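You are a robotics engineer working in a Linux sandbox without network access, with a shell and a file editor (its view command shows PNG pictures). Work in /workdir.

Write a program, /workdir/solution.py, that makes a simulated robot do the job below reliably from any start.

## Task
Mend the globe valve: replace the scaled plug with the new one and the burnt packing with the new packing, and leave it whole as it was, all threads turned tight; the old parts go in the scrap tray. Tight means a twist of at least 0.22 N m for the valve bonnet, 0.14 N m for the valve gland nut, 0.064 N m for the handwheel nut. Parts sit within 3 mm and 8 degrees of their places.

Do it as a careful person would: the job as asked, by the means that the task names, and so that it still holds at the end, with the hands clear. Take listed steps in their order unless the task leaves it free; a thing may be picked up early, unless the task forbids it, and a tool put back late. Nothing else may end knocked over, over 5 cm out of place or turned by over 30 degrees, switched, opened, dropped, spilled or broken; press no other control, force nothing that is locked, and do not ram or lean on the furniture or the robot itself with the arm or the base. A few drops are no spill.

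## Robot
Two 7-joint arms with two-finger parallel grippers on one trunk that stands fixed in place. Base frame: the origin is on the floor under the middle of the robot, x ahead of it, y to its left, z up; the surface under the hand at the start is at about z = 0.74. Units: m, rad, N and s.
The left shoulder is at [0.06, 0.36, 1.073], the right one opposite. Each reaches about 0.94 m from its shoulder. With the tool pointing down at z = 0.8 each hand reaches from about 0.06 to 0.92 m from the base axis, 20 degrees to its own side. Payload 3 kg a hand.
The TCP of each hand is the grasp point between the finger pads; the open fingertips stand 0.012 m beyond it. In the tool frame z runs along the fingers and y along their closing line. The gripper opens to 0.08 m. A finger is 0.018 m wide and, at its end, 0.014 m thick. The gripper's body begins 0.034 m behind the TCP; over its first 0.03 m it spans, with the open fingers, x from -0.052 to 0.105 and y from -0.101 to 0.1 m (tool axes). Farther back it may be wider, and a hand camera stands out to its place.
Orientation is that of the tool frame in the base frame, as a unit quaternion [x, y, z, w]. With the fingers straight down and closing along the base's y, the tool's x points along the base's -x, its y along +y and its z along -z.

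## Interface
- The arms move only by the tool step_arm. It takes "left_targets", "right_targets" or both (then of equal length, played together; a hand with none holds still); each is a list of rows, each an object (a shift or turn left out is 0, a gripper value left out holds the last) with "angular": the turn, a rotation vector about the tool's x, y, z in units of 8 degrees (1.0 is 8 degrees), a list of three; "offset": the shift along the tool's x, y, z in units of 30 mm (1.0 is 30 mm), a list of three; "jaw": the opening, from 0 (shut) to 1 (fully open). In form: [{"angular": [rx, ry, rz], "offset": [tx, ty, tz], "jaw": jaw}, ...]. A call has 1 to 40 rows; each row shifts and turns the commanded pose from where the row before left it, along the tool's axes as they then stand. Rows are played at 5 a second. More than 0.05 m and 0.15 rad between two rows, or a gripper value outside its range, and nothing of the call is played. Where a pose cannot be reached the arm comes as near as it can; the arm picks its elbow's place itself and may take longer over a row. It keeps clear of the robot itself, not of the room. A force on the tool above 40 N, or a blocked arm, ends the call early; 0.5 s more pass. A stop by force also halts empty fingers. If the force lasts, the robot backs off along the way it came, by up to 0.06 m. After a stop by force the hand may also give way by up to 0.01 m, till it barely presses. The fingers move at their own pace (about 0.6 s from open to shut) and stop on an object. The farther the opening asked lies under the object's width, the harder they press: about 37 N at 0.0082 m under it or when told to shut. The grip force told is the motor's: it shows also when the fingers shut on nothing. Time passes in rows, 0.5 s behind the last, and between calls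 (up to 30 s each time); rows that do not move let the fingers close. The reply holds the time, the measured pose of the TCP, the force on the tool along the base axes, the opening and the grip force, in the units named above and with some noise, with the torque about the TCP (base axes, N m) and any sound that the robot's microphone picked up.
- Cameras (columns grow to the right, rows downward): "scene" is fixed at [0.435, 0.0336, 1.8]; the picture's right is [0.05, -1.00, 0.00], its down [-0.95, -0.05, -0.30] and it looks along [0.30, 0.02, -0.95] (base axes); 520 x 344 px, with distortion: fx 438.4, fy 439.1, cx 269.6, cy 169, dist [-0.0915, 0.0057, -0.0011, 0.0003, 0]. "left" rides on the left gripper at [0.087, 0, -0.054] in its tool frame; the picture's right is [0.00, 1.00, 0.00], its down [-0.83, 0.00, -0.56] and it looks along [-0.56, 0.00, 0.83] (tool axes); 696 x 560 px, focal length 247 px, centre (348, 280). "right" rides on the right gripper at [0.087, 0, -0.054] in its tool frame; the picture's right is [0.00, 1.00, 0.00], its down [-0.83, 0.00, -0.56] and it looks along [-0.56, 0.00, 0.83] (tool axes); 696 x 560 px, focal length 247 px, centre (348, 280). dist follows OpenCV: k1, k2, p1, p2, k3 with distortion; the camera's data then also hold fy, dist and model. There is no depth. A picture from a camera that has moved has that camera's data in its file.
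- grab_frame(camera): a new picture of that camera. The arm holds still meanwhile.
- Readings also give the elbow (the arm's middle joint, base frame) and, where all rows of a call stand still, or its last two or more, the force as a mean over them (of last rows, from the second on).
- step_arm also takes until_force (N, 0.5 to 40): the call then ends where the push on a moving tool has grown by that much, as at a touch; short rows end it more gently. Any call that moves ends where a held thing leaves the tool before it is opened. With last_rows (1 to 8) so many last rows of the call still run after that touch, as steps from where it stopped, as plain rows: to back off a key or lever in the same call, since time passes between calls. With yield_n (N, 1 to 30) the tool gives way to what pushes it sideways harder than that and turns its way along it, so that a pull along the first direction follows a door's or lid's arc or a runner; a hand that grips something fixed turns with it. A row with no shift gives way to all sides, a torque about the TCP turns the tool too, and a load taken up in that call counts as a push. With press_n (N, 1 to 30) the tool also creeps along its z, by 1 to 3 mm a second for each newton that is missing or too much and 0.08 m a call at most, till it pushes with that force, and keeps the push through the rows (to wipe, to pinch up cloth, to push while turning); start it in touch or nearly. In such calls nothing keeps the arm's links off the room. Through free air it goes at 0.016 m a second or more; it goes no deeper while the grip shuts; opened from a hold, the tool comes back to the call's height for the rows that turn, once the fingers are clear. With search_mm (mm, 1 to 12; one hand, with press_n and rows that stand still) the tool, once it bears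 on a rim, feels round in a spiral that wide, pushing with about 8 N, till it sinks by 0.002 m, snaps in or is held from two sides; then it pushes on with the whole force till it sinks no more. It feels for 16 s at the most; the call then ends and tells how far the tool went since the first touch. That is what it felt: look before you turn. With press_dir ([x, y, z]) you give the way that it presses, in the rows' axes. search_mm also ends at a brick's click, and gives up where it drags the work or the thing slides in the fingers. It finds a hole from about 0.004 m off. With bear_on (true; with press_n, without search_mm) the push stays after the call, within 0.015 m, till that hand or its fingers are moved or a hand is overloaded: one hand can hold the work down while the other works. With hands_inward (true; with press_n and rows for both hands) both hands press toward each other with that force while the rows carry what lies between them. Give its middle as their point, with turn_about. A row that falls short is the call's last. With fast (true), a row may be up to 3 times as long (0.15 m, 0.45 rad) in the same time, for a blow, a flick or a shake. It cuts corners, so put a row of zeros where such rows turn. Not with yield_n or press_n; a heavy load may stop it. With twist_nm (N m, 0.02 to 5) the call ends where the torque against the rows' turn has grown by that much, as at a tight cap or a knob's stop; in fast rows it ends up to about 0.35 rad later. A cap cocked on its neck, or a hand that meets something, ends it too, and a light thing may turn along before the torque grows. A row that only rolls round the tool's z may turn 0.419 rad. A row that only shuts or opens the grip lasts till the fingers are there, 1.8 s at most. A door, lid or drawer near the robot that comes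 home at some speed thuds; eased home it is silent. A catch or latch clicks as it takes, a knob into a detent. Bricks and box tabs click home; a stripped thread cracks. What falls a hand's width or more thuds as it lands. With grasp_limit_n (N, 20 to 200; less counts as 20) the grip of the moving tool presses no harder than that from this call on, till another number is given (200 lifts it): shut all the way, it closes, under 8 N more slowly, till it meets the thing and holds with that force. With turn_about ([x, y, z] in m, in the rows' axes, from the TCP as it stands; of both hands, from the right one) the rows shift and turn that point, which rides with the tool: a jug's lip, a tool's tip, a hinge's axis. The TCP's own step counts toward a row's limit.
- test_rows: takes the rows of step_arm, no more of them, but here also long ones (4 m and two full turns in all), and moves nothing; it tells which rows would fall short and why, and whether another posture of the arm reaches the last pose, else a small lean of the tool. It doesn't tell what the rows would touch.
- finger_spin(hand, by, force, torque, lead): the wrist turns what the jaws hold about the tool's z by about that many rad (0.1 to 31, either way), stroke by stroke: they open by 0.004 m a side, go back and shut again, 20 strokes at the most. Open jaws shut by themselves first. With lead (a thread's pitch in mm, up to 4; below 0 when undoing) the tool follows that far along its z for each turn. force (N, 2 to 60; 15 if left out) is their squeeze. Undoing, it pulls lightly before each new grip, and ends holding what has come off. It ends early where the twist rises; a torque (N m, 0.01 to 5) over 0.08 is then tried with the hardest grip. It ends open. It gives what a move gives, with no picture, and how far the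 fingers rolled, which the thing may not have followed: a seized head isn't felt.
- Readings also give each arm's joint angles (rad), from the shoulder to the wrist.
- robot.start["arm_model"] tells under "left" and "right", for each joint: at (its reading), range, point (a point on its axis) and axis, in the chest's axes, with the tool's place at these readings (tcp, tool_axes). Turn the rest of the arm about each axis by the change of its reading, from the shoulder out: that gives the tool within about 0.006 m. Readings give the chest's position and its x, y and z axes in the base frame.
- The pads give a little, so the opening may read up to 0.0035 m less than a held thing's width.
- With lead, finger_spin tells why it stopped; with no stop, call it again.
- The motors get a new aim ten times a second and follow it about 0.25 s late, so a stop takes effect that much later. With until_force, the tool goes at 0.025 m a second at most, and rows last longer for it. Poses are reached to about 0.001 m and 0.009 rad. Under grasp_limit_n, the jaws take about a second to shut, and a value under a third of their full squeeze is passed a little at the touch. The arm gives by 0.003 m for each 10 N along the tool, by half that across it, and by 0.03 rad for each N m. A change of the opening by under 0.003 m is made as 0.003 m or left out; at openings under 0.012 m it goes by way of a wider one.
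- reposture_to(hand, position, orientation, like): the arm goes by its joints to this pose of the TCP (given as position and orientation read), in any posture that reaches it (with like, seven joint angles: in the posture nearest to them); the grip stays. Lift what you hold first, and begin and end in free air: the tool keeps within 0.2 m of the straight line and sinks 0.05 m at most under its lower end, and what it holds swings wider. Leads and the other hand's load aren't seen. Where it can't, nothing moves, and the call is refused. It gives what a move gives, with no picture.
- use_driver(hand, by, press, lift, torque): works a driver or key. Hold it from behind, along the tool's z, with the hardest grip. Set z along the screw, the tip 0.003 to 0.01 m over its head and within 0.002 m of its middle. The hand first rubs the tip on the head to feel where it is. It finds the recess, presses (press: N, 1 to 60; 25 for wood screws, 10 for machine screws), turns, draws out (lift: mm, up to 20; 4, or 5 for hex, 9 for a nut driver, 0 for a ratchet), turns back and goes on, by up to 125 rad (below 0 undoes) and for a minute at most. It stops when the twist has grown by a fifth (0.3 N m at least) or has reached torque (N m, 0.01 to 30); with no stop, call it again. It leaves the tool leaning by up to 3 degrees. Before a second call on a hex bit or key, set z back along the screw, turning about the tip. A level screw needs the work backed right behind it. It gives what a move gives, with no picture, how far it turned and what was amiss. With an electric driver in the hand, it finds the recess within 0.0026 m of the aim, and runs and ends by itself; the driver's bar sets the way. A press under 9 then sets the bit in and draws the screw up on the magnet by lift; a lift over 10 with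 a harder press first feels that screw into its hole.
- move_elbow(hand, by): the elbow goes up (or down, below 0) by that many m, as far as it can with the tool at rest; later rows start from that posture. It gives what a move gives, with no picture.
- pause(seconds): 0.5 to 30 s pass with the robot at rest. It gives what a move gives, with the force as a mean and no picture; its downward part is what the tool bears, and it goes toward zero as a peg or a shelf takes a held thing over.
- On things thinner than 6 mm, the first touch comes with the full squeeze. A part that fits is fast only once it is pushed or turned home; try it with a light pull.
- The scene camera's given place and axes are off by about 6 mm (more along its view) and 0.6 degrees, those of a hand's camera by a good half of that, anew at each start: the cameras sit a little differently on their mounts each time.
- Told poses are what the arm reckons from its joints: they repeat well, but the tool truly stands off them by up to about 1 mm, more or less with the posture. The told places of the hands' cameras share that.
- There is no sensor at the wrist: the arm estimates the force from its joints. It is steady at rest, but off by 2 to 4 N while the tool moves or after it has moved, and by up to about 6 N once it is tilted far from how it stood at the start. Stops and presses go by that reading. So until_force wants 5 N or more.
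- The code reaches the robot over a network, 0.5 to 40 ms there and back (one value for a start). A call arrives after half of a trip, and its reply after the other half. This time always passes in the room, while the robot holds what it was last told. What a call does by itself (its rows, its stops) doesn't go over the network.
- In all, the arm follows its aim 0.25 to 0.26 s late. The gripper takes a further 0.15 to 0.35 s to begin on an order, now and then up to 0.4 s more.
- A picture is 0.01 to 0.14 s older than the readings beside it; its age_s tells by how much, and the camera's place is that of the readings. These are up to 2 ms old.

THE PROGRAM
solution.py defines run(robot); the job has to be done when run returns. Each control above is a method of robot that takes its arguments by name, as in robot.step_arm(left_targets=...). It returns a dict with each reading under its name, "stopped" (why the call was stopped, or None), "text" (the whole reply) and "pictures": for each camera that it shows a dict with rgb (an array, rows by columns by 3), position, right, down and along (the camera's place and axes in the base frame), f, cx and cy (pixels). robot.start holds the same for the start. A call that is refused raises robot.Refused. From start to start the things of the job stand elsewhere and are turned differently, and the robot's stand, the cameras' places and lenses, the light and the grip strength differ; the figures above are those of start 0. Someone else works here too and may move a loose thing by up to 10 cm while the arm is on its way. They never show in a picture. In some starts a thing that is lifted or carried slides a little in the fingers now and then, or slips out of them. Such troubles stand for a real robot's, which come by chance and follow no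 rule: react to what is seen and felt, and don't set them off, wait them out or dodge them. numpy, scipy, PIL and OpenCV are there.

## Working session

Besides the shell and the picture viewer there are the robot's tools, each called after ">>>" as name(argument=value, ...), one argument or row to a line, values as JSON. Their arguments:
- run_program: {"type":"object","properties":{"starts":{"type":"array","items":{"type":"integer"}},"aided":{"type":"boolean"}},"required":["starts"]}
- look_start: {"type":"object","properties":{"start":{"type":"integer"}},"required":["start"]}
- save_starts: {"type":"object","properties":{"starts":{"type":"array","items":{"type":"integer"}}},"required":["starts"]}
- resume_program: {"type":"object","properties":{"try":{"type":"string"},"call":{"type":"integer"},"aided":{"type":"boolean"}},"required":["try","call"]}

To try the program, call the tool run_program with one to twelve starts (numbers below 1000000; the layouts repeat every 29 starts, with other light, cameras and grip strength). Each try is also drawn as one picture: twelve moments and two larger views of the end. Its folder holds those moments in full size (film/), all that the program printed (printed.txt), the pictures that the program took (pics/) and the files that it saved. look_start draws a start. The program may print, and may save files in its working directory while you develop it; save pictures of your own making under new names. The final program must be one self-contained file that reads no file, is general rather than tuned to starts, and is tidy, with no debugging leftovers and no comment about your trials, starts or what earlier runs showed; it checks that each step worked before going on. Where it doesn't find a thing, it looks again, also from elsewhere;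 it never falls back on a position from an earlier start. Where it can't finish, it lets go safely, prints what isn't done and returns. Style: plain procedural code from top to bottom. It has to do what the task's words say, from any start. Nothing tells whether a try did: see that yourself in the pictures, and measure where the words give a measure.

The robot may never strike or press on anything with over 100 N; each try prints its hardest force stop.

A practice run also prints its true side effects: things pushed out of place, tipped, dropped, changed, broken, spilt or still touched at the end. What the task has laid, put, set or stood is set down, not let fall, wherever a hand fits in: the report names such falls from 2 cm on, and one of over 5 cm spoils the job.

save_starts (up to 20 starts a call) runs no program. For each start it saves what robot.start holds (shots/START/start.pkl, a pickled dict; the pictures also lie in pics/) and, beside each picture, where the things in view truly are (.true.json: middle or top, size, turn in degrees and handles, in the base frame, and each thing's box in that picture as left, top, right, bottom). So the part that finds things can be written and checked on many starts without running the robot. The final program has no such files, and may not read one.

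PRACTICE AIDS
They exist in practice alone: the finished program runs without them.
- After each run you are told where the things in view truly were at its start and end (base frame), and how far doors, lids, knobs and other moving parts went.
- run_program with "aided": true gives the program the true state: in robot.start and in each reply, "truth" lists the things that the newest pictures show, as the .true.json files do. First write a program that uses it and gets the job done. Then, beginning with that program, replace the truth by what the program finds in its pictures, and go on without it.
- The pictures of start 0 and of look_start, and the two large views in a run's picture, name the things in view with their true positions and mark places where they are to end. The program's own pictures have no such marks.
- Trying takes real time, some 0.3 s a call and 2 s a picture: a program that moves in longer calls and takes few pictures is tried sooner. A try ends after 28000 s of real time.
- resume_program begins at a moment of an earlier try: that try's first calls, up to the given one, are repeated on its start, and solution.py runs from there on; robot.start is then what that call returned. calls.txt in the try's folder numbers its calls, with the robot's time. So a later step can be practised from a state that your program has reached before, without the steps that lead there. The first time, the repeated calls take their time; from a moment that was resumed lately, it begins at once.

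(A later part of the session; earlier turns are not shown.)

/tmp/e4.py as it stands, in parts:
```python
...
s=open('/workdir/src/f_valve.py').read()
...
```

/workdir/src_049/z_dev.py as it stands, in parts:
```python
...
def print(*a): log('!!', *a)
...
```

>>> run_program(
  starts=[1000,1001,1002,1003,1004,1005,1006,1007,1008,1009,1010,1011],
  aided=false,
)

```text
start 1000: the program ran to its end; ended at 1283 s after 748 calls; force stops 0; side effects: none; picture: runs/050_start1000/film.png
truly, at the start (base frame, m): new plug middle [0.726, 0.152, 0.765], turned 87.0 degrees; new packing middle [0.71, 0.199, 0.745], turned 65.0 degrees; valve spindle middle [0.635, 0.08, 0.87], turned -90.0 degrees; red handwheel middle [0.635, 0.08, 0.9], turned -90.0 degrees; wheel washer middle [0.635, 0.08, 0.907], turned -90.0 degrees; valve bonnet middle [0.635, 0.08, 0.836], turned -90.0 degrees; valve gland nut middle [0.635, 0.08, 0.868], turned -90.0 degrees; handwheel nut middle [0.635, 0.08, 0.916], turned -90.0 degrees; globe scrap top [0.6, -0.125, 0.744], turned -72.0 degrees; scrap tray middle [0.6, -0.125, 0.751], turned -72.0 degrees; globe valve body middle [0.635, 0.08, 0.781], turned -90.0 degrees
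truly, at the end (base frame, m): valve spindle middle [0.634, 0.08, 0.87], turned -91.0 degrees; red handwheel middle [0.635, 0.08, 0.9], turned -91.0 degrees; wheel washer middle [0.635, 0.08, 0.907], turned -87.0 degrees; valve bonnet middle [0.634, 0.08, 0.836], turned -1.0 degrees; valve gland nut middle [0.634, 0.08, 0.868], turned 2.0 degrees; handwheel nut middle [0.634, 0.08, 0.916], turned 167.0 degrees; scaled plug middle [0.608, -0.143, 0.769], turned -105.0 degrees; burnt packing middle [0.595, -0.106, 0.749], turned 47.0 degrees; globe scrap top [0.6, -0.125, 0.744], turned -72.0 degrees; yellow duster middle [0.418, -0.645, 0.759], its own corners [[0.521, -0.725, 0.756], [0.454, -0.627, 0.743], [0.415, -0.489, 0.741], [0.335, -0.734, 0.741]], 35% lying open
Setback while trying to tighten the gland nut and, through it, the bonnet: the gland slipped in the fingers.
Setback while trying to tighten the gland nut and, through it, the bonnet: the left arm did not get through: out of reach.
Setback while trying to tighten the gland nut and, through it, the bonnet: the gland slipped in the fingers.
The valve is mended.

start 1001: the program ran to its end; ended at 1137 s after 738 calls; force stops 0; side effects: none; picture: runs/050_start1001/film.png
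truly, at the start (base frame, m): new plug middle [0.686, 0.215, 0.774], turned -44.0 degrees; new packing middle [0.734, 0.066, 0.745], turned 39.0 degrees; red handwheel middle [0.635, -0.02, 0.9], turned -90.0 degrees; wheel washer middle [0.635, -0.02, 0.907], turned -90.0 degrees; valve bonnet middle [0.635, -0.02, 0.836], turned -90.0 degrees; valve gland nut middle [0.635, -0.02, 0.868], turned -90.0 degrees; handwheel nut middle [0.635, -0.02, 0.916], turned -90.0 degrees; globe scrap top [0.621, -0.259, 0.744], turned -86.0 degrees; scrap tray middle [0.621, -0.259, 0.751], turned -86.0 degrees; valve spares board middle [0.651, 0.237, 0.75], turned -94.0 degrees; globe valve body middle [0.635, -0.02, 0.781], turned -90.0 degrees
truly, at the end (base frame, m): valve spindle middle [0.633, -0.02, 0.87], turned -92.0 degrees; red handwheel middle [0.633, -0.02, 0.9], turned -91.0 degrees; wheel washer middle [0.633, -0.02, 0.907], turned -99.0 degrees; valve bonnet middle [0.633, -0.02, 0.836], turned 1.0 degrees; valve gland nut middle [0.633, -0.02, 0.868], turned 146.0 degrees; handwheel nut middle [0.633, -0.02, 0.916], turned 157.0 degrees; scaled plug middle [0.624, -0.278, 0.769], turned -112.0 degrees; burnt packing middle [0.62, -0.238, 0.749], turned 27.0 degrees; globe scrap top [0.621, -0.259, 0.744], turned -86.0 degrees; yellow duster middle [0.418, -0.745, 0.759], its own corners [[0.522, -0.824, 0.756], [0.455, -0.727, 0.743], [0.415, -0.589, 0.741], [0.335, -0.833, 0.741]], 35% lying open
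Setback while trying to fit the washer: the fingers shut to 0.0 mm, which is not the washer.
The valve is mended.

start 1002: the program ran to its end; ended at 1011 s after 666 calls; force stops 0; side effects: none; picture: runs/050_start1002/film.png
truly, at the start (base frame, m): new plug middle [0.772, 0.203, 0.765], turned 63.0 degrees; new packing middle [0.573, 0.277, 0.754], turned -62.0 degrees; red handwheel middle [0.635, 0.08, 0.9], turned -90.0 degrees; wheel washer middle [0.635, 0.08, 0.907], turned -90.0 degrees; valve bonnet middle [0.635, 0.08, 0.836], turned -90.0 degrees; valve gland nut middle [0.635, 0.08, 0.868], turned -90.0 degrees; handwheel nut middle [0.635, 0.08, 0.916], turned -90.0 degrees; globe scrap top [0.604, -0.205, 0.744], turned -62.0 degrees; scrap tray middle [0.604, -0.205, 0.751], turned -62.0 degrees; globe valve body middle [0.635, 0.08, 0.781], turned -90.0 degrees; valve spares board middle [0.631, 0.318, 0.75], turned -84.0 degrees
truly, at the end (base frame, m): valve spindle middle [0.633, 0.079, 0.87], turned -88.0 degrees; red handwheel middle [0.632, 0.079, 0.9], turned -88.0 degrees; wheel washer middle [0.632, 0.079, 0.907], turned -83.0 degrees; valve bonnet middle [0.633, 0.079, 0.836], turned -3.0 degrees; valve gland nut middle [0.633, 0.079, 0.868], turned 148.0 degrees; handwheel nut middle [0.632, 0.079, 0.916], turned 170.0 degrees; scaled plug middle [0.614, -0.223, 0.769], turned -115.0 degrees; burnt packing middle [0.595, -0.19, 0.749], turned -89.0 degrees; globe scrap top [0.604, -0.205, 0.744], turned -62.0 degrees; yellow duster middle [0.418, -0.645, 0.759], its own corners [[0.521, -0.725, 0.756], [0.454, -0.627, 0.743], [0.415, -0.489, 0.741], [0.335, -0.734, 0.741]], 35% lying open
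Setback while trying to fit the spindle and the bonnet: the spindle slipped in the fingers.
The valve is mended.

start 1003: the program ran to its end; ended at 1004 s after 667 calls; force stops 0; side effects: none; picture: runs/050_start1003/film.png
truly, at the start (base frame, m): new plug middle [0.813, 0.214, 0.774], turned 110.0 degrees; new packing middle [0.588, -0.042, 0.745], turned 144.0 degrees; red handwheel middle [0.685, -0.12, 0.9], turned -90.0 degrees; wheel washer middle [0.685, -0.12, 0.907], turned -90.0 degrees; valve bonnet middle [0.685, -0.12, 0.836], turned -90.0 degrees; valve gland nut middle [0.685, -0.12, 0.868], turned -90.0 degrees; handwheel nut middle [0.685, -0.12, 0.916], turned -90.0 degrees; globe scrap top [0.683, -0.322, 0.744], turned -67.0 degrees; valve spares board middle [0.723, 0.167, 0.75], turned -84.0 degrees
truly, at the end (base frame, m): valve spindle middle [0.684, -0.119, 0.87], turned -86.0 degrees; red handwheel middle [0.684, -0.119, 0.9], turned -90.0 degrees; wheel washer middle [0.684, -0.12, 0.907], turned -85.0 degrees; valve bonnet middle [0.684, -0.119, 0.836], turned -18.0 degrees; valve gland nut middle [0.684, -0.119, 0.868], turned 95.0 degrees; handwheel nut middle [0.684, -0.119, 0.916], turned -72.0 degrees; scaled plug middle [0.689, -0.339, 0.769], turned -109.0 degrees; burnt packing middle [0.672, -0.303, 0.749], turned -71.0 degrees; globe scrap top [0.683, -0.322, 0.744], turned -67.0 degrees
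The valve is mended.

start 1004: the program ran to its end; ended at 1224 s after 832 calls; force stops 0; side effects: none; picture: runs/050_start1004/film.png
truly, at the start (base frame, m): new plug middle [0.831, 0.306, 0.765], turned -101.0 degrees; new packing middle [0.84, 0.29, 0.745], turned 157.0 degrees; red handwheel middle [0.785, -0.07, 0.9], turned -90.0 degrees; wheel washer middle [0.785, -0.07, 0.907], turned -90.0 degrees; valve bonnet middle [0.785, -0.07, 0.836], turned -90.0 degrees; valve gland nut middle [0.785, -0.07, 0.868], turned -90.0 degrees; handwheel nut middle [0.785, -0.07, 0.916], turned -90.0 degrees; globe scrap top [0.753, -0.339, 0.744], turned -79.0 degrees
truly, at the end (base frame, m): valve spindle middle [0.784, -0.07, 0.87], turned -88.0 degrees; red handwheel middle [0.784, -0.07, 0.9], turned -88.0 degrees; wheel washer middle [0.785, -0.07, 0.907], turned -78.0 degrees; valve bonnet middle [0.784, -0.07, 0.836], turned -61.0 degrees; valve gland nut middle [0.784, -0.07, 0.868], turned 39.0 degrees; handwheel nut middle [0.784, -0.07, 0.916], turned 10.0 degrees; scaled plug middle [0.756, -0.358, 0.769], turned -112.0 degrees; burnt packing middle [0.747, -0.319, 0.749], turned -72.0 degrees; globe scrap top [0.753, -0.339, 0.744], turned -79.0 degrees
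Setback while trying to take off the handwheel nut: the nut slipped in the fingers.
Setback while trying to take off the washer: the washer slipped in the fingers.
Setback while trying to fit the new packing: something is in the way of the fingers at the new packing.
Setback while trying to fit the new packing: something is in the way of the fingers at the new packing.
Setback while trying to fit the washer: the washer slipped in the fingers.
Setback while trying to tighten the handwheel nut: the right arm did not get through: out of reach.
The valve is mended.

start 1005: the program ran to its end; ended at 969 s after 639 calls; force stops 0; side effects: none; picture: runs/050_start1005/film.png
truly, at the start (base frame, m): new plug middle [0.752, 0.045, 0.765], turned -112.0 degrees; new packing middle [0.471, 0.004, 0.745], turned -41.0 degrees; valve spindle middle [0.635, -0.07, 0.87], turned -90.0 degrees; red handwheel middle [0.635, -0.07, 0.9], turned -90.0 degrees; wheel washer middle [0.635, -0.07, 0.907], turned -90.0 degrees; valve bonnet middle [0.635, -0.07, 0.836], turned -90.0 degrees; valve gland nut middle [0.635, -0.07, 0.868], turned -90.0 degrees; handwheel nut middle [0.635, -0.07, 0.916], turned -90.0 degrees; globe scrap top [0.651, -0.316, 0.744], turned -80.0 degrees; valve spares board middle [0.623, 0.213, 0.75], turned -105.0 degrees; scrap tray middle [0.651, -0.316, 0.751], turned -80.0 degrees; globe valve body middle [0.635, -0.07, 0.781], turned -90.0 degrees; globe valve leaflet middle [0.883, -0.068, 0.873], turned -91.0 degrees
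truly, at the end (base frame, m): valve spindle middle [0.633, -0.07, 0.87], turned -93.0 degrees; red handwheel middle [0.633, -0.07, 0.9], turned -90.0 degrees; wheel washer middle [0.633, -0.069, 0.907], turned -82.0 degrees; valve bonnet middle [0.633, -0.07, 0.836], turned -7.0 degrees; valve gland nut middle [0.633, -0.07, 0.868], turned 86.0 degrees; handwheel nut middle [0.633, -0.07, 0.916], turned -61.0 degrees; scaled plug middle [0.656, -0.335, 0.769], turned -115.0 degrees; burnt packing middle [0.647, -0.296, 0.749], turned -95.0 degrees; globe scrap top [0.651, -0.316, 0.744], turned -80.0 degrees; yellow duster middle [0.418, -0.795, 0.759], its own corners [[0.521, -0.875, 0.756], [0.454, -0.777, 0.743], [0.415, -0.639, 0.741], [0.335, -0.884, 0.741]], 35% lying open
The valve is mended.

start 1006: the program ran to its end; ended at 1124 s after 763 calls; force stops 0; side effects: none; picture: runs/050_start1006/film.png
truly, at the start (base frame, m): new plug middle [0.758, 0.151, 0.765], turned -65.0 degrees; new packing middle [0.793, 0.376, 0.749], turned -24.0 degrees; red handwheel middle [0.685, 0.03, 0.9], turned -90.0 degrees; wheel washer middle [0.685, 0.03, 0.907], turned -90.0 degrees; valve bonnet middle [0.685, 0.03, 0.836], turned -90.0 degrees; valve gland nut middle [0.685, 0.03, 0.868], turned -90.0 degrees; handwheel nut middle [0.685, 0.03, 0.916], turned -90.0 degrees; globe scrap top [0.704, -0.181, 0.744], turned -88.0 degrees; scrap tray middle [0.704, -0.181, 0.751], turned -88.0 degrees; globe valve body middle [0.685, 0.03, 0.781], turned -90.0 degrees
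truly, at the end (base frame, m): valve spindle middle [0.685, 0.03, 0.87], turned -88.0 degrees; red handwheel middle [0.685, 0.031, 0.9], turned -87.0 degrees; wheel washer middle [0.684, 0.03, 0.907], turned -82.0 degrees; valve bonnet middle [0.685, 0.031, 0.836], turned -4.0 degrees; valve gland nut middle [0.685, 0.031, 0.868], turned 145.0 degrees; handwheel nut middle [0.685, 0.031, 0.916], turned -61.0 degrees; scaled plug middle [0.707, -0.202, 0.769], turned -111.0 degrees; burnt packing middle [0.705, -0.161, 0.749], turned 20.0 degrees; globe scrap top [0.704, -0.181, 0.744], turned -88.0 degrees; yellow duster middle [0.468, -0.695, 0.759], its own corners [[0.572, -0.774, 0.756], [0.505, -0.677, 0.743], [0.465, -0.539, 0.741], [0.385, -0.783, 0.741]], 35% lying open
Setback while trying to fit the handwheel: the wheel is not where it was.
The valve is mended.

start 1007: the program ran to its end; ended at 968 s after 649 calls; force stops 0; side effects: none; picture: runs/050_start1007/film.png
truly, at the start (base frame, m): new plug middle [0.757, 0.224, 0.765], turned -112.0 degrees; new packing middle [0.725, 0.106, 0.754], turned -102.0 degrees; red handwheel middle [0.635, -0.12, 0.9], turned -90.0 degrees; wheel washer middle [0.635, -0.12, 0.907], turned -90.0 degrees; valve bonnet middle [0.635, -0.12, 0.836], turned -90.0 degrees; valve gland nut middle [0.635, -0.12, 0.868], turned -90.0 degrees; handwheel nut middle [0.635, -0.12, 0.916], turned -90.0 degrees; globe scrap top [0.66, -0.32, 0.744], turned -82.0 degrees; valve spares board middle [0.634, 0.137, 0.75], turned -87.0 degrees
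truly, at the end (base frame, m): valve spindle middle [0.634, -0.119, 0.87], turned -86.0 degrees; red handwheel middle [0.635, -0.119, 0.9], turned -86.0 degrees; wheel washer middle [0.634, -0.119, 0.907], turned -94.0 degrees; valve bonnet middle [0.635, -0.119, 0.836], turned -16.0 degrees; valve gland nut middle [0.635, -0.119, 0.868], turned 106.0 degrees; handwheel nut middle [0.634, -0.119, 0.916], turned -66.0 degrees; scaled plug middle [0.663, -0.34, 0.769], turned -113.0 degrees; burnt packing middle [0.656, -0.301, 0.749], turned -92.0 degrees; globe scrap top [0.66, -0.32, 0.744], turned -82.0 degrees
Setback while trying to fit the new packing: something is in the way of the fingers at the new packing.
The valve is mended.

start 1008: the program ran to its end; ended at 942 s after 620 calls; force stops 0; side effects: none; picture: runs/050_start1008/film.png
truly, at the start (base frame, m): new plug middle [0.696, 0.06, 0.765], turned -164.0 degrees; new packing middle [0.679, 0.112, 0.754], turned -38.0 degrees; red handwheel middle [0.635, -0.07, 0.9], turned -90.0 degrees; wheel washer middle [0.635, -0.07, 0.907], turned -90.0 degrees; valve bonnet middle [0.635, -0.07, 0.836], turned -90.0 degrees; valve gland nut middle [0.635, -0.07, 0.868], turned -90.0 degrees; handwheel nut middle [0.635, -0.07, 0.916], turned -90.0 degrees; globe scrap top [0.623, -0.298, 0.744], turned -80.0 degrees; scrap tray middle [0.623, -0.298, 0.751], turned -80.0 degrees; valve spares board middle [0.645, 0.17, 0.75], turned -90.0 degrees; globe valve body middle [0.635, -0.07, 0.781], turned -90.0 degrees
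truly, at the end (base frame, m): valve spindle middle [0.635, -0.069, 0.87], turned -88.0 degrees; red handwheel middle [0.634, -0.07, 0.9], turned -88.0 degrees; wheel washer middle [0.634, -0.07, 0.907], turned -93.0 degrees; valve bonnet middle [0.634, -0.069, 0.836], turned -8.0 degrees; valve gland nut middle [0.634, -0.069, 0.868], turned 82.0 degrees; handwheel nut middle [0.634, -0.069, 0.916], turned 157.0 degrees; scaled plug middle [0.627, -0.319, 0.769], turned -113.0 degrees; burnt packing middle [0.62, -0.28, 0.749], turned -97.0 degrees; globe scrap top [0.623, -0.298, 0.744], turned -80.0 degrees; yellow duster middle [0.418, -0.795, 0.759], its own corners [[0.521, -0.875, 0.756], [0.454, -0.777, 0.743], [0.415, -0.639, 0.741], [0.335, -0.884, 0.741]], 35% lying open
The valve is mended.

start 1009: the program ran to its end; ended at 974 s after 644 calls; force stops 0; side effects: none; picture: runs/050_start1009/film.png
truly, at the start (base frame, m): new plug middle [0.733, 0.137, 0.765], turned -2.0 degrees; new packing middle [0.789, 0.139, 0.745], turned 153.0 degrees; red handwheel middle [0.685, 0.03, 0.9], turned -90.0 degrees; wheel washer middle [0.685, 0.03, 0.907], turned -90.0 degrees; valve bonnet middle [0.685, 0.03, 0.836], turned -90.0 degrees; valve gland nut middle [0.685, 0.03, 0.868], turned -90.0 degrees; handwheel nut middle [0.685, 0.03, 0.916], turned -90.0 degrees; globe scrap top [0.667, -0.183, 0.744], turned -112.0 degrees; scrap tray middle [0.667, -0.183, 0.751], turned -112.0 degrees; valve spares board middle [0.665, 0.27, 0.75], turned -95.0 degrees; globe valve body middle [0.685, 0.03, 0.781], turned -90.0 degrees
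truly, at the end (base frame, m): valve spindle middle [0.686, 0.032, 0.87], turned -91.0 degrees; red handwheel middle [0.686, 0.032, 0.9], turned -92.0 degrees; wheel washer middle [0.686, 0.032, 0.907], turned -103.0 degrees; valve bonnet middle [0.686, 0.032, 0.836], turned -62.0 degrees; valve gland nut middle [0.686, 0.032, 0.868], turned 75.0 degrees; handwheel nut middle [0.686, 0.032, 0.916], turned 158.0 degrees; scaled plug middle [0.661, -0.202, 0.769], turned -108.0 degrees; burnt packing middle [0.674, -0.164, 0.749], turned 11.0 degrees; globe scrap top [0.667, -0.183, 0.744], turned -112.0 degrees; yellow duster middle [0.468, -0.695, 0.759], its own corners [[0.572, -0.774, 0.756], [0.505, -0.677, 0.743], [0.465, -0.539, 0.741], [0.385, -0.783, 0.741]], 35% lying open
The valve is mended.

start 1010: the program ran to its end; ended at 1224 s after 860 calls; force stops 0; side effects: none; picture: runs/050_start1010/film.png
truly, at the start (base frame, m): new plug middle [0.823, 0.229, 0.753], turned 172.0 degrees; new packing middle [0.572, 0.085, 0.745], turned -3.0 degrees; red handwheel middle [0.735, 0.03, 0.9], turned -90.0 degrees; wheel washer middle [0.735, 0.03, 0.907], turned -90.0 degrees; valve bonnet middle [0.735, 0.03, 0.836], turned -90.0 degrees; valve gland nut middle [0.735, 0.03, 0.868], turned -90.0 degrees; handwheel nut middle [0.735, 0.03, 0.916], turned -90.0 degrees; globe scrap top [0.719, -0.182, 0.744], turned -129.0 degrees; scrap tray middle [0.719, -0.182, 0.751], turned -129.0 degrees
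truly, at the end (base frame, m): valve spindle middle [0.733, 0.03, 0.87], turned -89.0 degrees; red handwheel middle [0.733, 0.03, 0.9], turned -89.0 degrees; wheel washer middle [0.733, 0.03, 0.907], turned -82.0 degrees; valve bonnet middle [0.733, 0.03, 0.836], turned -16.0 degrees; valve gland nut middle [0.733, 0.03, 0.868], turned -35.0 degrees; handwheel nut middle [0.733, 0.03, 0.916], turned 158.0 degrees; scaled plug middle [0.707, -0.197, 0.769], turned -106.0 degrees; burnt packing middle [0.731, -0.168, 0.749], turned 10.0 degrees; globe scrap top [0.719, -0.182, 0.744], turned -129.0 degrees; yellow duster middle [0.518, -0.695, 0.759], its own corners [[0.622, -0.774, 0.756], [0.555, -0.677, 0.743], [0.515, -0.539, 0.741], [0.435, -0.783, 0.741]], 35% lying open
Setback while trying to tighten the gland nut and, through it, the bonnet: the gland slipped in the fingers.
Setback while trying to tighten the gland nut and, through it, the bonnet: the gland slipped in the fingers.
Setback while trying to tighten the gland nut and, through it, the bonnet: the gland has moved.
Setback while trying to tighten the gland nut and, through it, the bonnet: the right arm did not get through: out of reach.
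Setback while trying to tighten the gland nut and, through it, the bonnet: the gland is not where it was set down.
Setback while trying to tighten the handwheel nut: the nut does not go onto the valve.
The valve is mended.

start 1011: the program ran to its end; ended at 1008 s after 655 calls; force stops 0; side effects: none; picture: runs/050_start1011/film.png
truly, at the start (base frame, m): new plug middle [0.603, 0.105, 0.753], turned -12.0 degrees; new packing middle [0.695, 0.105, 0.754], turned 59.0 degrees; red handwheel middle [0.635, -0.07, 0.9], turned -90.0 degrees; wheel washer middle [0.635, -0.07, 0.907], turned -90.0 degrees; valve bonnet middle [0.635, -0.07, 0.836], turned -90.0 degrees; valve gland nut middle [0.635, -0.07, 0.868], turned -90.0 degrees; handwheel nut middle [0.635, -0.07, 0.916], turned -90.0 degrees; globe scrap top [0.648, -0.301, 0.744], turned -70.0 degrees; scrap tray middle [0.648, -0.301, 0.751], turned -70.0 degrees
truly, at the end (base frame, m): valve spindle middle [0.634, -0.069, 0.87], turned -87.0 degrees; red handwheel middle [0.635, -0.069, 0.9], turned -87.0 degrees; wheel washer middle [0.635, -0.069, 0.907], turned -90.0 degrees; valve bonnet middle [0.635, -0.069, 0.836], turned 96.0 degrees; valve gland nut middle [0.635, -0.069, 0.868], turned 98.0 degrees; handwheel nut middle [0.634, -0.069, 0.916], turned -66.0 degrees; scaled plug middle [0.658, -0.32, 0.769], turned -113.0 degrees; burnt packing middle [0.64, -0.282, 0.749], turned 25.0 degrees; globe scrap top [0.648, -0.301, 0.744], turned -70.0 degrees; yellow duster middle [0.418, -0.795, 0.759], its own corners [[0.522, -0.874, 0.756], [0.455, -0.777, 0.743], [0.415, -0.639, 0.741], [0.335, -0.883, 0.741]], 35% lying open
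The valve is mended.
```

```bash
cd /workdir && ls runs/050_start1000 runs/050_start1000/film && ls runs/050_start1000/pics | wc -l && grep -n "finger_spin" runs/050_start1000/calls.txt | cut -c1-260 | head; head -5 runs/050_start1000/calls.txt | cut -c1-260; df -h /workdir | tail -1
```

```text
runs/050_start1000:
calls.txt
film
film.png
pics
printed.txt
solution.py

runs/050_start1000/film:
00_0s.png
01_42s.png
02_92s.png
03_139s.png
04_197s.png
05_308s.png
06_428s.png
07_653s.png
08_765s.png
09_895s.png
10_1152s.png
11_1283s.png
152
589:589 833.8 s finger_spin
591:591 849.3 s finger_spin
593:593 864.8 s finger_spin
595:595 879.7 s finger_spin
597:597 895.4 s finger_spin
599:599 910.8 s finger_spin
601:601 937.1 s finger_spin
603:603 970.2 s finger_spin
605:605 987.7 s finger_spin
607:607 1019.8 s finger_spin
1 0.0 s test_rows
2 1.4 s step_arm
3 1.4 s grab_frame
4 2.5 s pause
5 2.5 s grab_frame
/dev/vda        252G   16G   67G  19% /
```

View /workdir/runs/050_start1010/film.png

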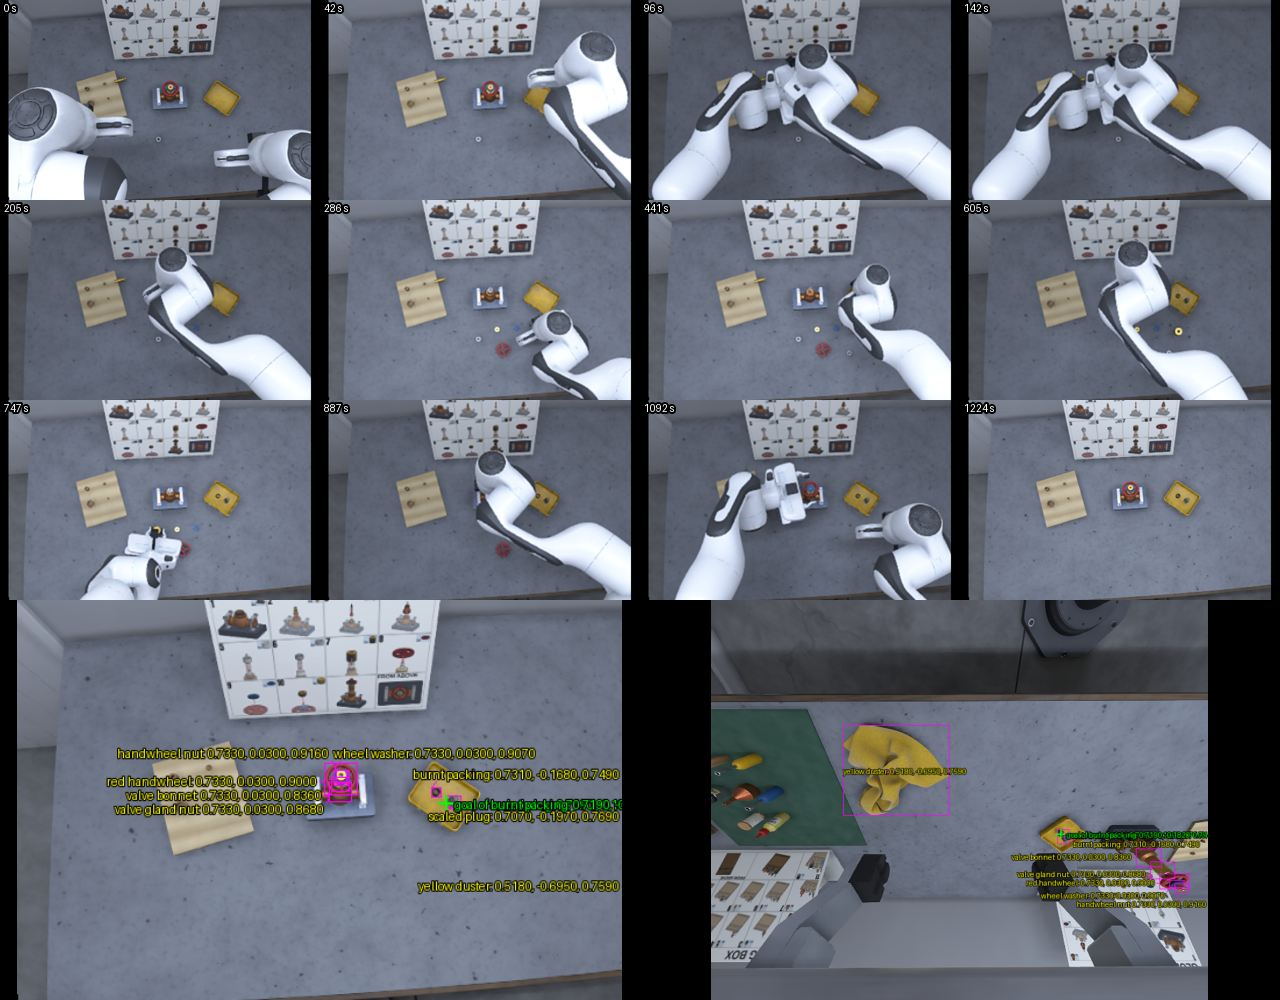

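```bash
cd /workdir && for d in runs/050_start*; do echo -n "$d: "; grep finger_spin $d/calls.txt | awk '{printf "%s ", $2}'; echo; done; cat dev/tight2.py; cat > dev/ends.py <<'E'
import sys,glob,cv2,numpy as np
ims=[]
for d in sorted(glob.glob('/workdir/runs/'+sys.argv[1]+'_*')):
    im=cv2.imread(sorted(glob.glob(d+'/film/*.png'))[-1])
    im=cv2.resize(im,(520,344))[70:270,80:440]
    im=cv2.resize(im,None,fx=1.25,fy=1.25,interpolation=cv2.INTER_CUBIC)
    cv2.putText(im,d.split('start')[-1],(5,20),0,0.7,(0,255,255),2); ims.append(im)
while len(ims)%3: ims.append(ims[0]*0)
cv2.imwrite('/tmp/ends_%s.png'%sys.argv[1],np.vstack([np.hstack(ims[i:i+3]) for i in range(0,len(ims),3)]))
E
python dev/ends.py 050
```

```text
runs/050_start1000: 833.8 849.3 864.8 879.7 895.4 910.8 937.1 970.2 987.7 1019.8 1033.1 1218.4 1230.9 1246.1 1258.8 
runs/050_start1001: 859.3 872.8 1090.3 1103.0 
runs/050_start1002: 775.1 788.3 975.5 988.4 
runs/050_start1003: 762.8 776.0 957.7 970.8 
runs/050_start1004: 921.4 934.5 1156.3 1169.2 1184.3 1197.3 
runs/050_start1005: 713.6 726.8 908.3 922.2 935.1 
runs/050_start1006: 771.4 784.8 1072.4 1086.8 1099.4 
runs/050_start1007: 740.5 753.6 932.2 945.3 
runs/050_start1008: 712.7 726.5 906.1 918.8 
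runs/050_start1009: 739.6 753.0 937.1 949.8 
runs/050_start1010: 887.3 900.9 1174.3 1186.9 
runs/050_start1011: 778.3 791.3 974.1 986.5 
_tighten = tighten
def tighten(hand, name, torque):
    _tighten(hand, name, torque)
    def angles():
        look(hand)
        return np.array([KNOWN[NAMES[k]].get('yaw') for k in (('bonnet', 'gland') if name == 'gland' else ('spindle', 'nut'))])
    a = angles()
    call('finger_spin', hand=hand, by=2.5, force=30, torque=torque * 1.9, lead=1000 * THREADS[name][1]); adopt_measured(hand)
    log('@TQ', name, angles() - a, link['readings']['time'])
```

View /tmp/ends_050.png

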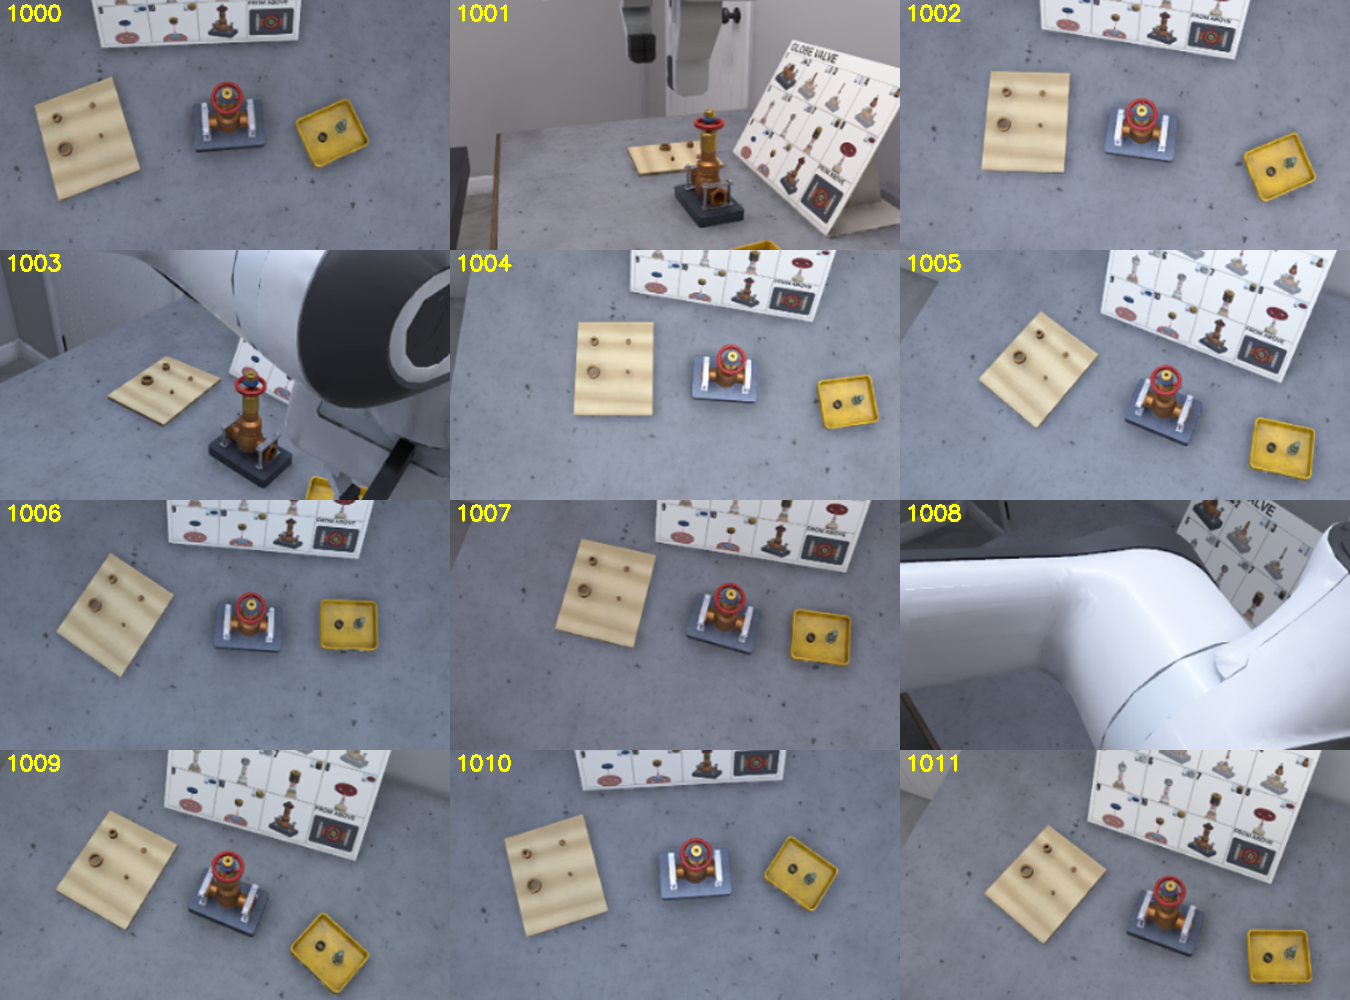

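```bash
cd /workdir && cp solution.py final_050.py && sed -n '586,614p' runs/050_start1000/calls.txt | tr '\n' ';' && cat > dev/probe_gland.py <<'E'
import re
def angles(robot):
    robot.pause(seconds=0.5)
    t = {x['name']: x for x in robot.grab_frame(camera='right')['truth']}
    return {k: (t[k].get('yaw'), t[k]['centre'][2]) for k in ('valve bonnet', 'valve gland nut') if k in t}
def run(robot):
    print(angles(robot))
    for T in (0.24, 0.28, 0.33, 0.6):
        r = robot.finger_spin(hand='right', by=1.5, force=30, torque=T, lead=1.3)
        print(T, [l for l in r['text'].split('\n') if not l.startswith(('time', 'left_', 'right_', 'chest', 'stops'))])
        print(angles(robot))
E
cp dev/probe_gland.py solution.py
```

```text
586 815.5 s step_arm;587 817.6 s step_arm;588 818.8 s step_arm;589 833.8 s finger_spin;590 834.5 s step_arm;591 849.3 s finger_spin;592 850.0 s step_arm;593 864.8 s finger_spin;594 865.5 s step_arm;595 879.7 s finger_spin;596 880.4 s step_arm;597 895.4 s finger_spin;598 896.2 s step_arm;599 910.8 s finger_spin;600 911.5 s step_arm;601 937.1 s finger_spin;602 937.9 s step_arm;603 970.2 s finger_spin;604 970.9 s step_arm;605 987.7 s finger_spin;606 988.5 s step_arm;607 1019.8 s finger_spin;608 1020.5 s step_arm;609 1033.1 s finger_spin;610 1034.1 s step_arm;611 1035.2 s step_arm;612 1036.2 s pause;613 1036.2 s grab_frame;614 1037.2 s step_arm;
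```

>>> resume_program(
  try="050_start1000",
  call=609,
  aided=true,
)

```text
start 1000: the program ran to its end; ended at 1090 s after 14 calls; force stops 0; side effects: none; picture: runs/051_start1000/film.png
truly, at the start (base frame, m): new plug middle [0.726, 0.152, 0.765], turned 87.0 degrees; new packing middle [0.71, 0.199, 0.745], turned 65.0 degrees; valve spindle middle [0.635, 0.08, 0.87], turned -90.0 degrees; red handwheel middle [0.635, 0.08, 0.9], turned -90.0 degrees; wheel washer middle [0.635, 0.08, 0.907], turned -90.0 degrees; valve bonnet middle [0.635, 0.08, 0.836], turned -90.0 degrees; valve gland nut middle [0.635, 0.08, 0.868], turned -90.0 degrees; handwheel nut middle [0.635, 0.08, 0.916], turned -90.0 degrees; globe scrap top [0.6, -0.125, 0.744], turned -72.0 degrees; scrap tray middle [0.6, -0.125, 0.751], turned -72.0 degrees; globe valve body middle [0.635, 0.08, 0.781], turned -90.0 degrees
truly, at the end (base frame, m): new plug middle [0.635, 0.08, 0.813], turned 79.0 degrees; new packing middle [0.634, 0.08, 0.866], turned 37.0 degrees; valve spindle middle [0.635, 0.08, 0.87], turned -88.0 degrees; red handwheel middle [0.484, -0.03, 0.745], turned -119.0 degrees; wheel washer middle [0.505, 0.131, 0.742], turned -92.0 degrees; valve bonnet middle [0.634, 0.08, 0.836], turned -1.0 degrees; valve gland nut middle [0.634, 0.08, 0.868], turned 2.0 degrees; handwheel nut middle [0.506, 0.049, 0.746], turned -2.0 degrees; scaled plug middle [0.608, -0.143, 0.769], turned -105.0 degrees; burnt packing middle [0.595, -0.106, 0.749], turned 47.0 degrees; globe scrap top [0.6, -0.125, 0.744], turned -72.0 degrees; globe valve body middle [0.634, 0.08, 0.781], turned -91.0 degrees; scrap tray middle [0.6, -0.125,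 0.751], turned -72.0 degrees; globe valve leaflet middle [0.91, 0.121, 0.873], turned -93.0 degrees; valve spares board middle [0.639, 0.368, 0.75], turned -75.0 degrees
{'valve bonnet': (-1.0, 0.836), 'valve gland nut': (2.0, 0.868)}
0.24 ['fingers rolled: 0.035', 'strokes: 2', 'stopped: the twist at the wrist rose to the torque asked for']
{'valve bonnet': (-1.0, 0.836), 'valve gland nut': (2.0, 0.868)}
0.28 ['fingers rolled: 0.384', 'strokes: 2', 'stopped: the twist at the wrist rose to the torque asked for']
{'valve bonnet': (-1.0, 0.836), 'valve gland nut': (2.0, 0.868)}
0.33 ['fingers rolled: 0.506', 'strokes: 2', 'stopped: the twist at the wrist rose to the torque asked for']
{'valve bonnet': (-1.0, 0.836), 'valve gland nut': (2.0, 0.868)}
0.6 ['fingers rolled: 1.501', 'strokes: 2']
{'valve bonnet': (-1.0, 0.836), 'valve gland nut': (2.0, 0.868)}
```

```bash
cd /workdir && cp final_050.py solution.py && cmp solution.py runs/050_start1000/solution.py && echo same
```

```text
same
```

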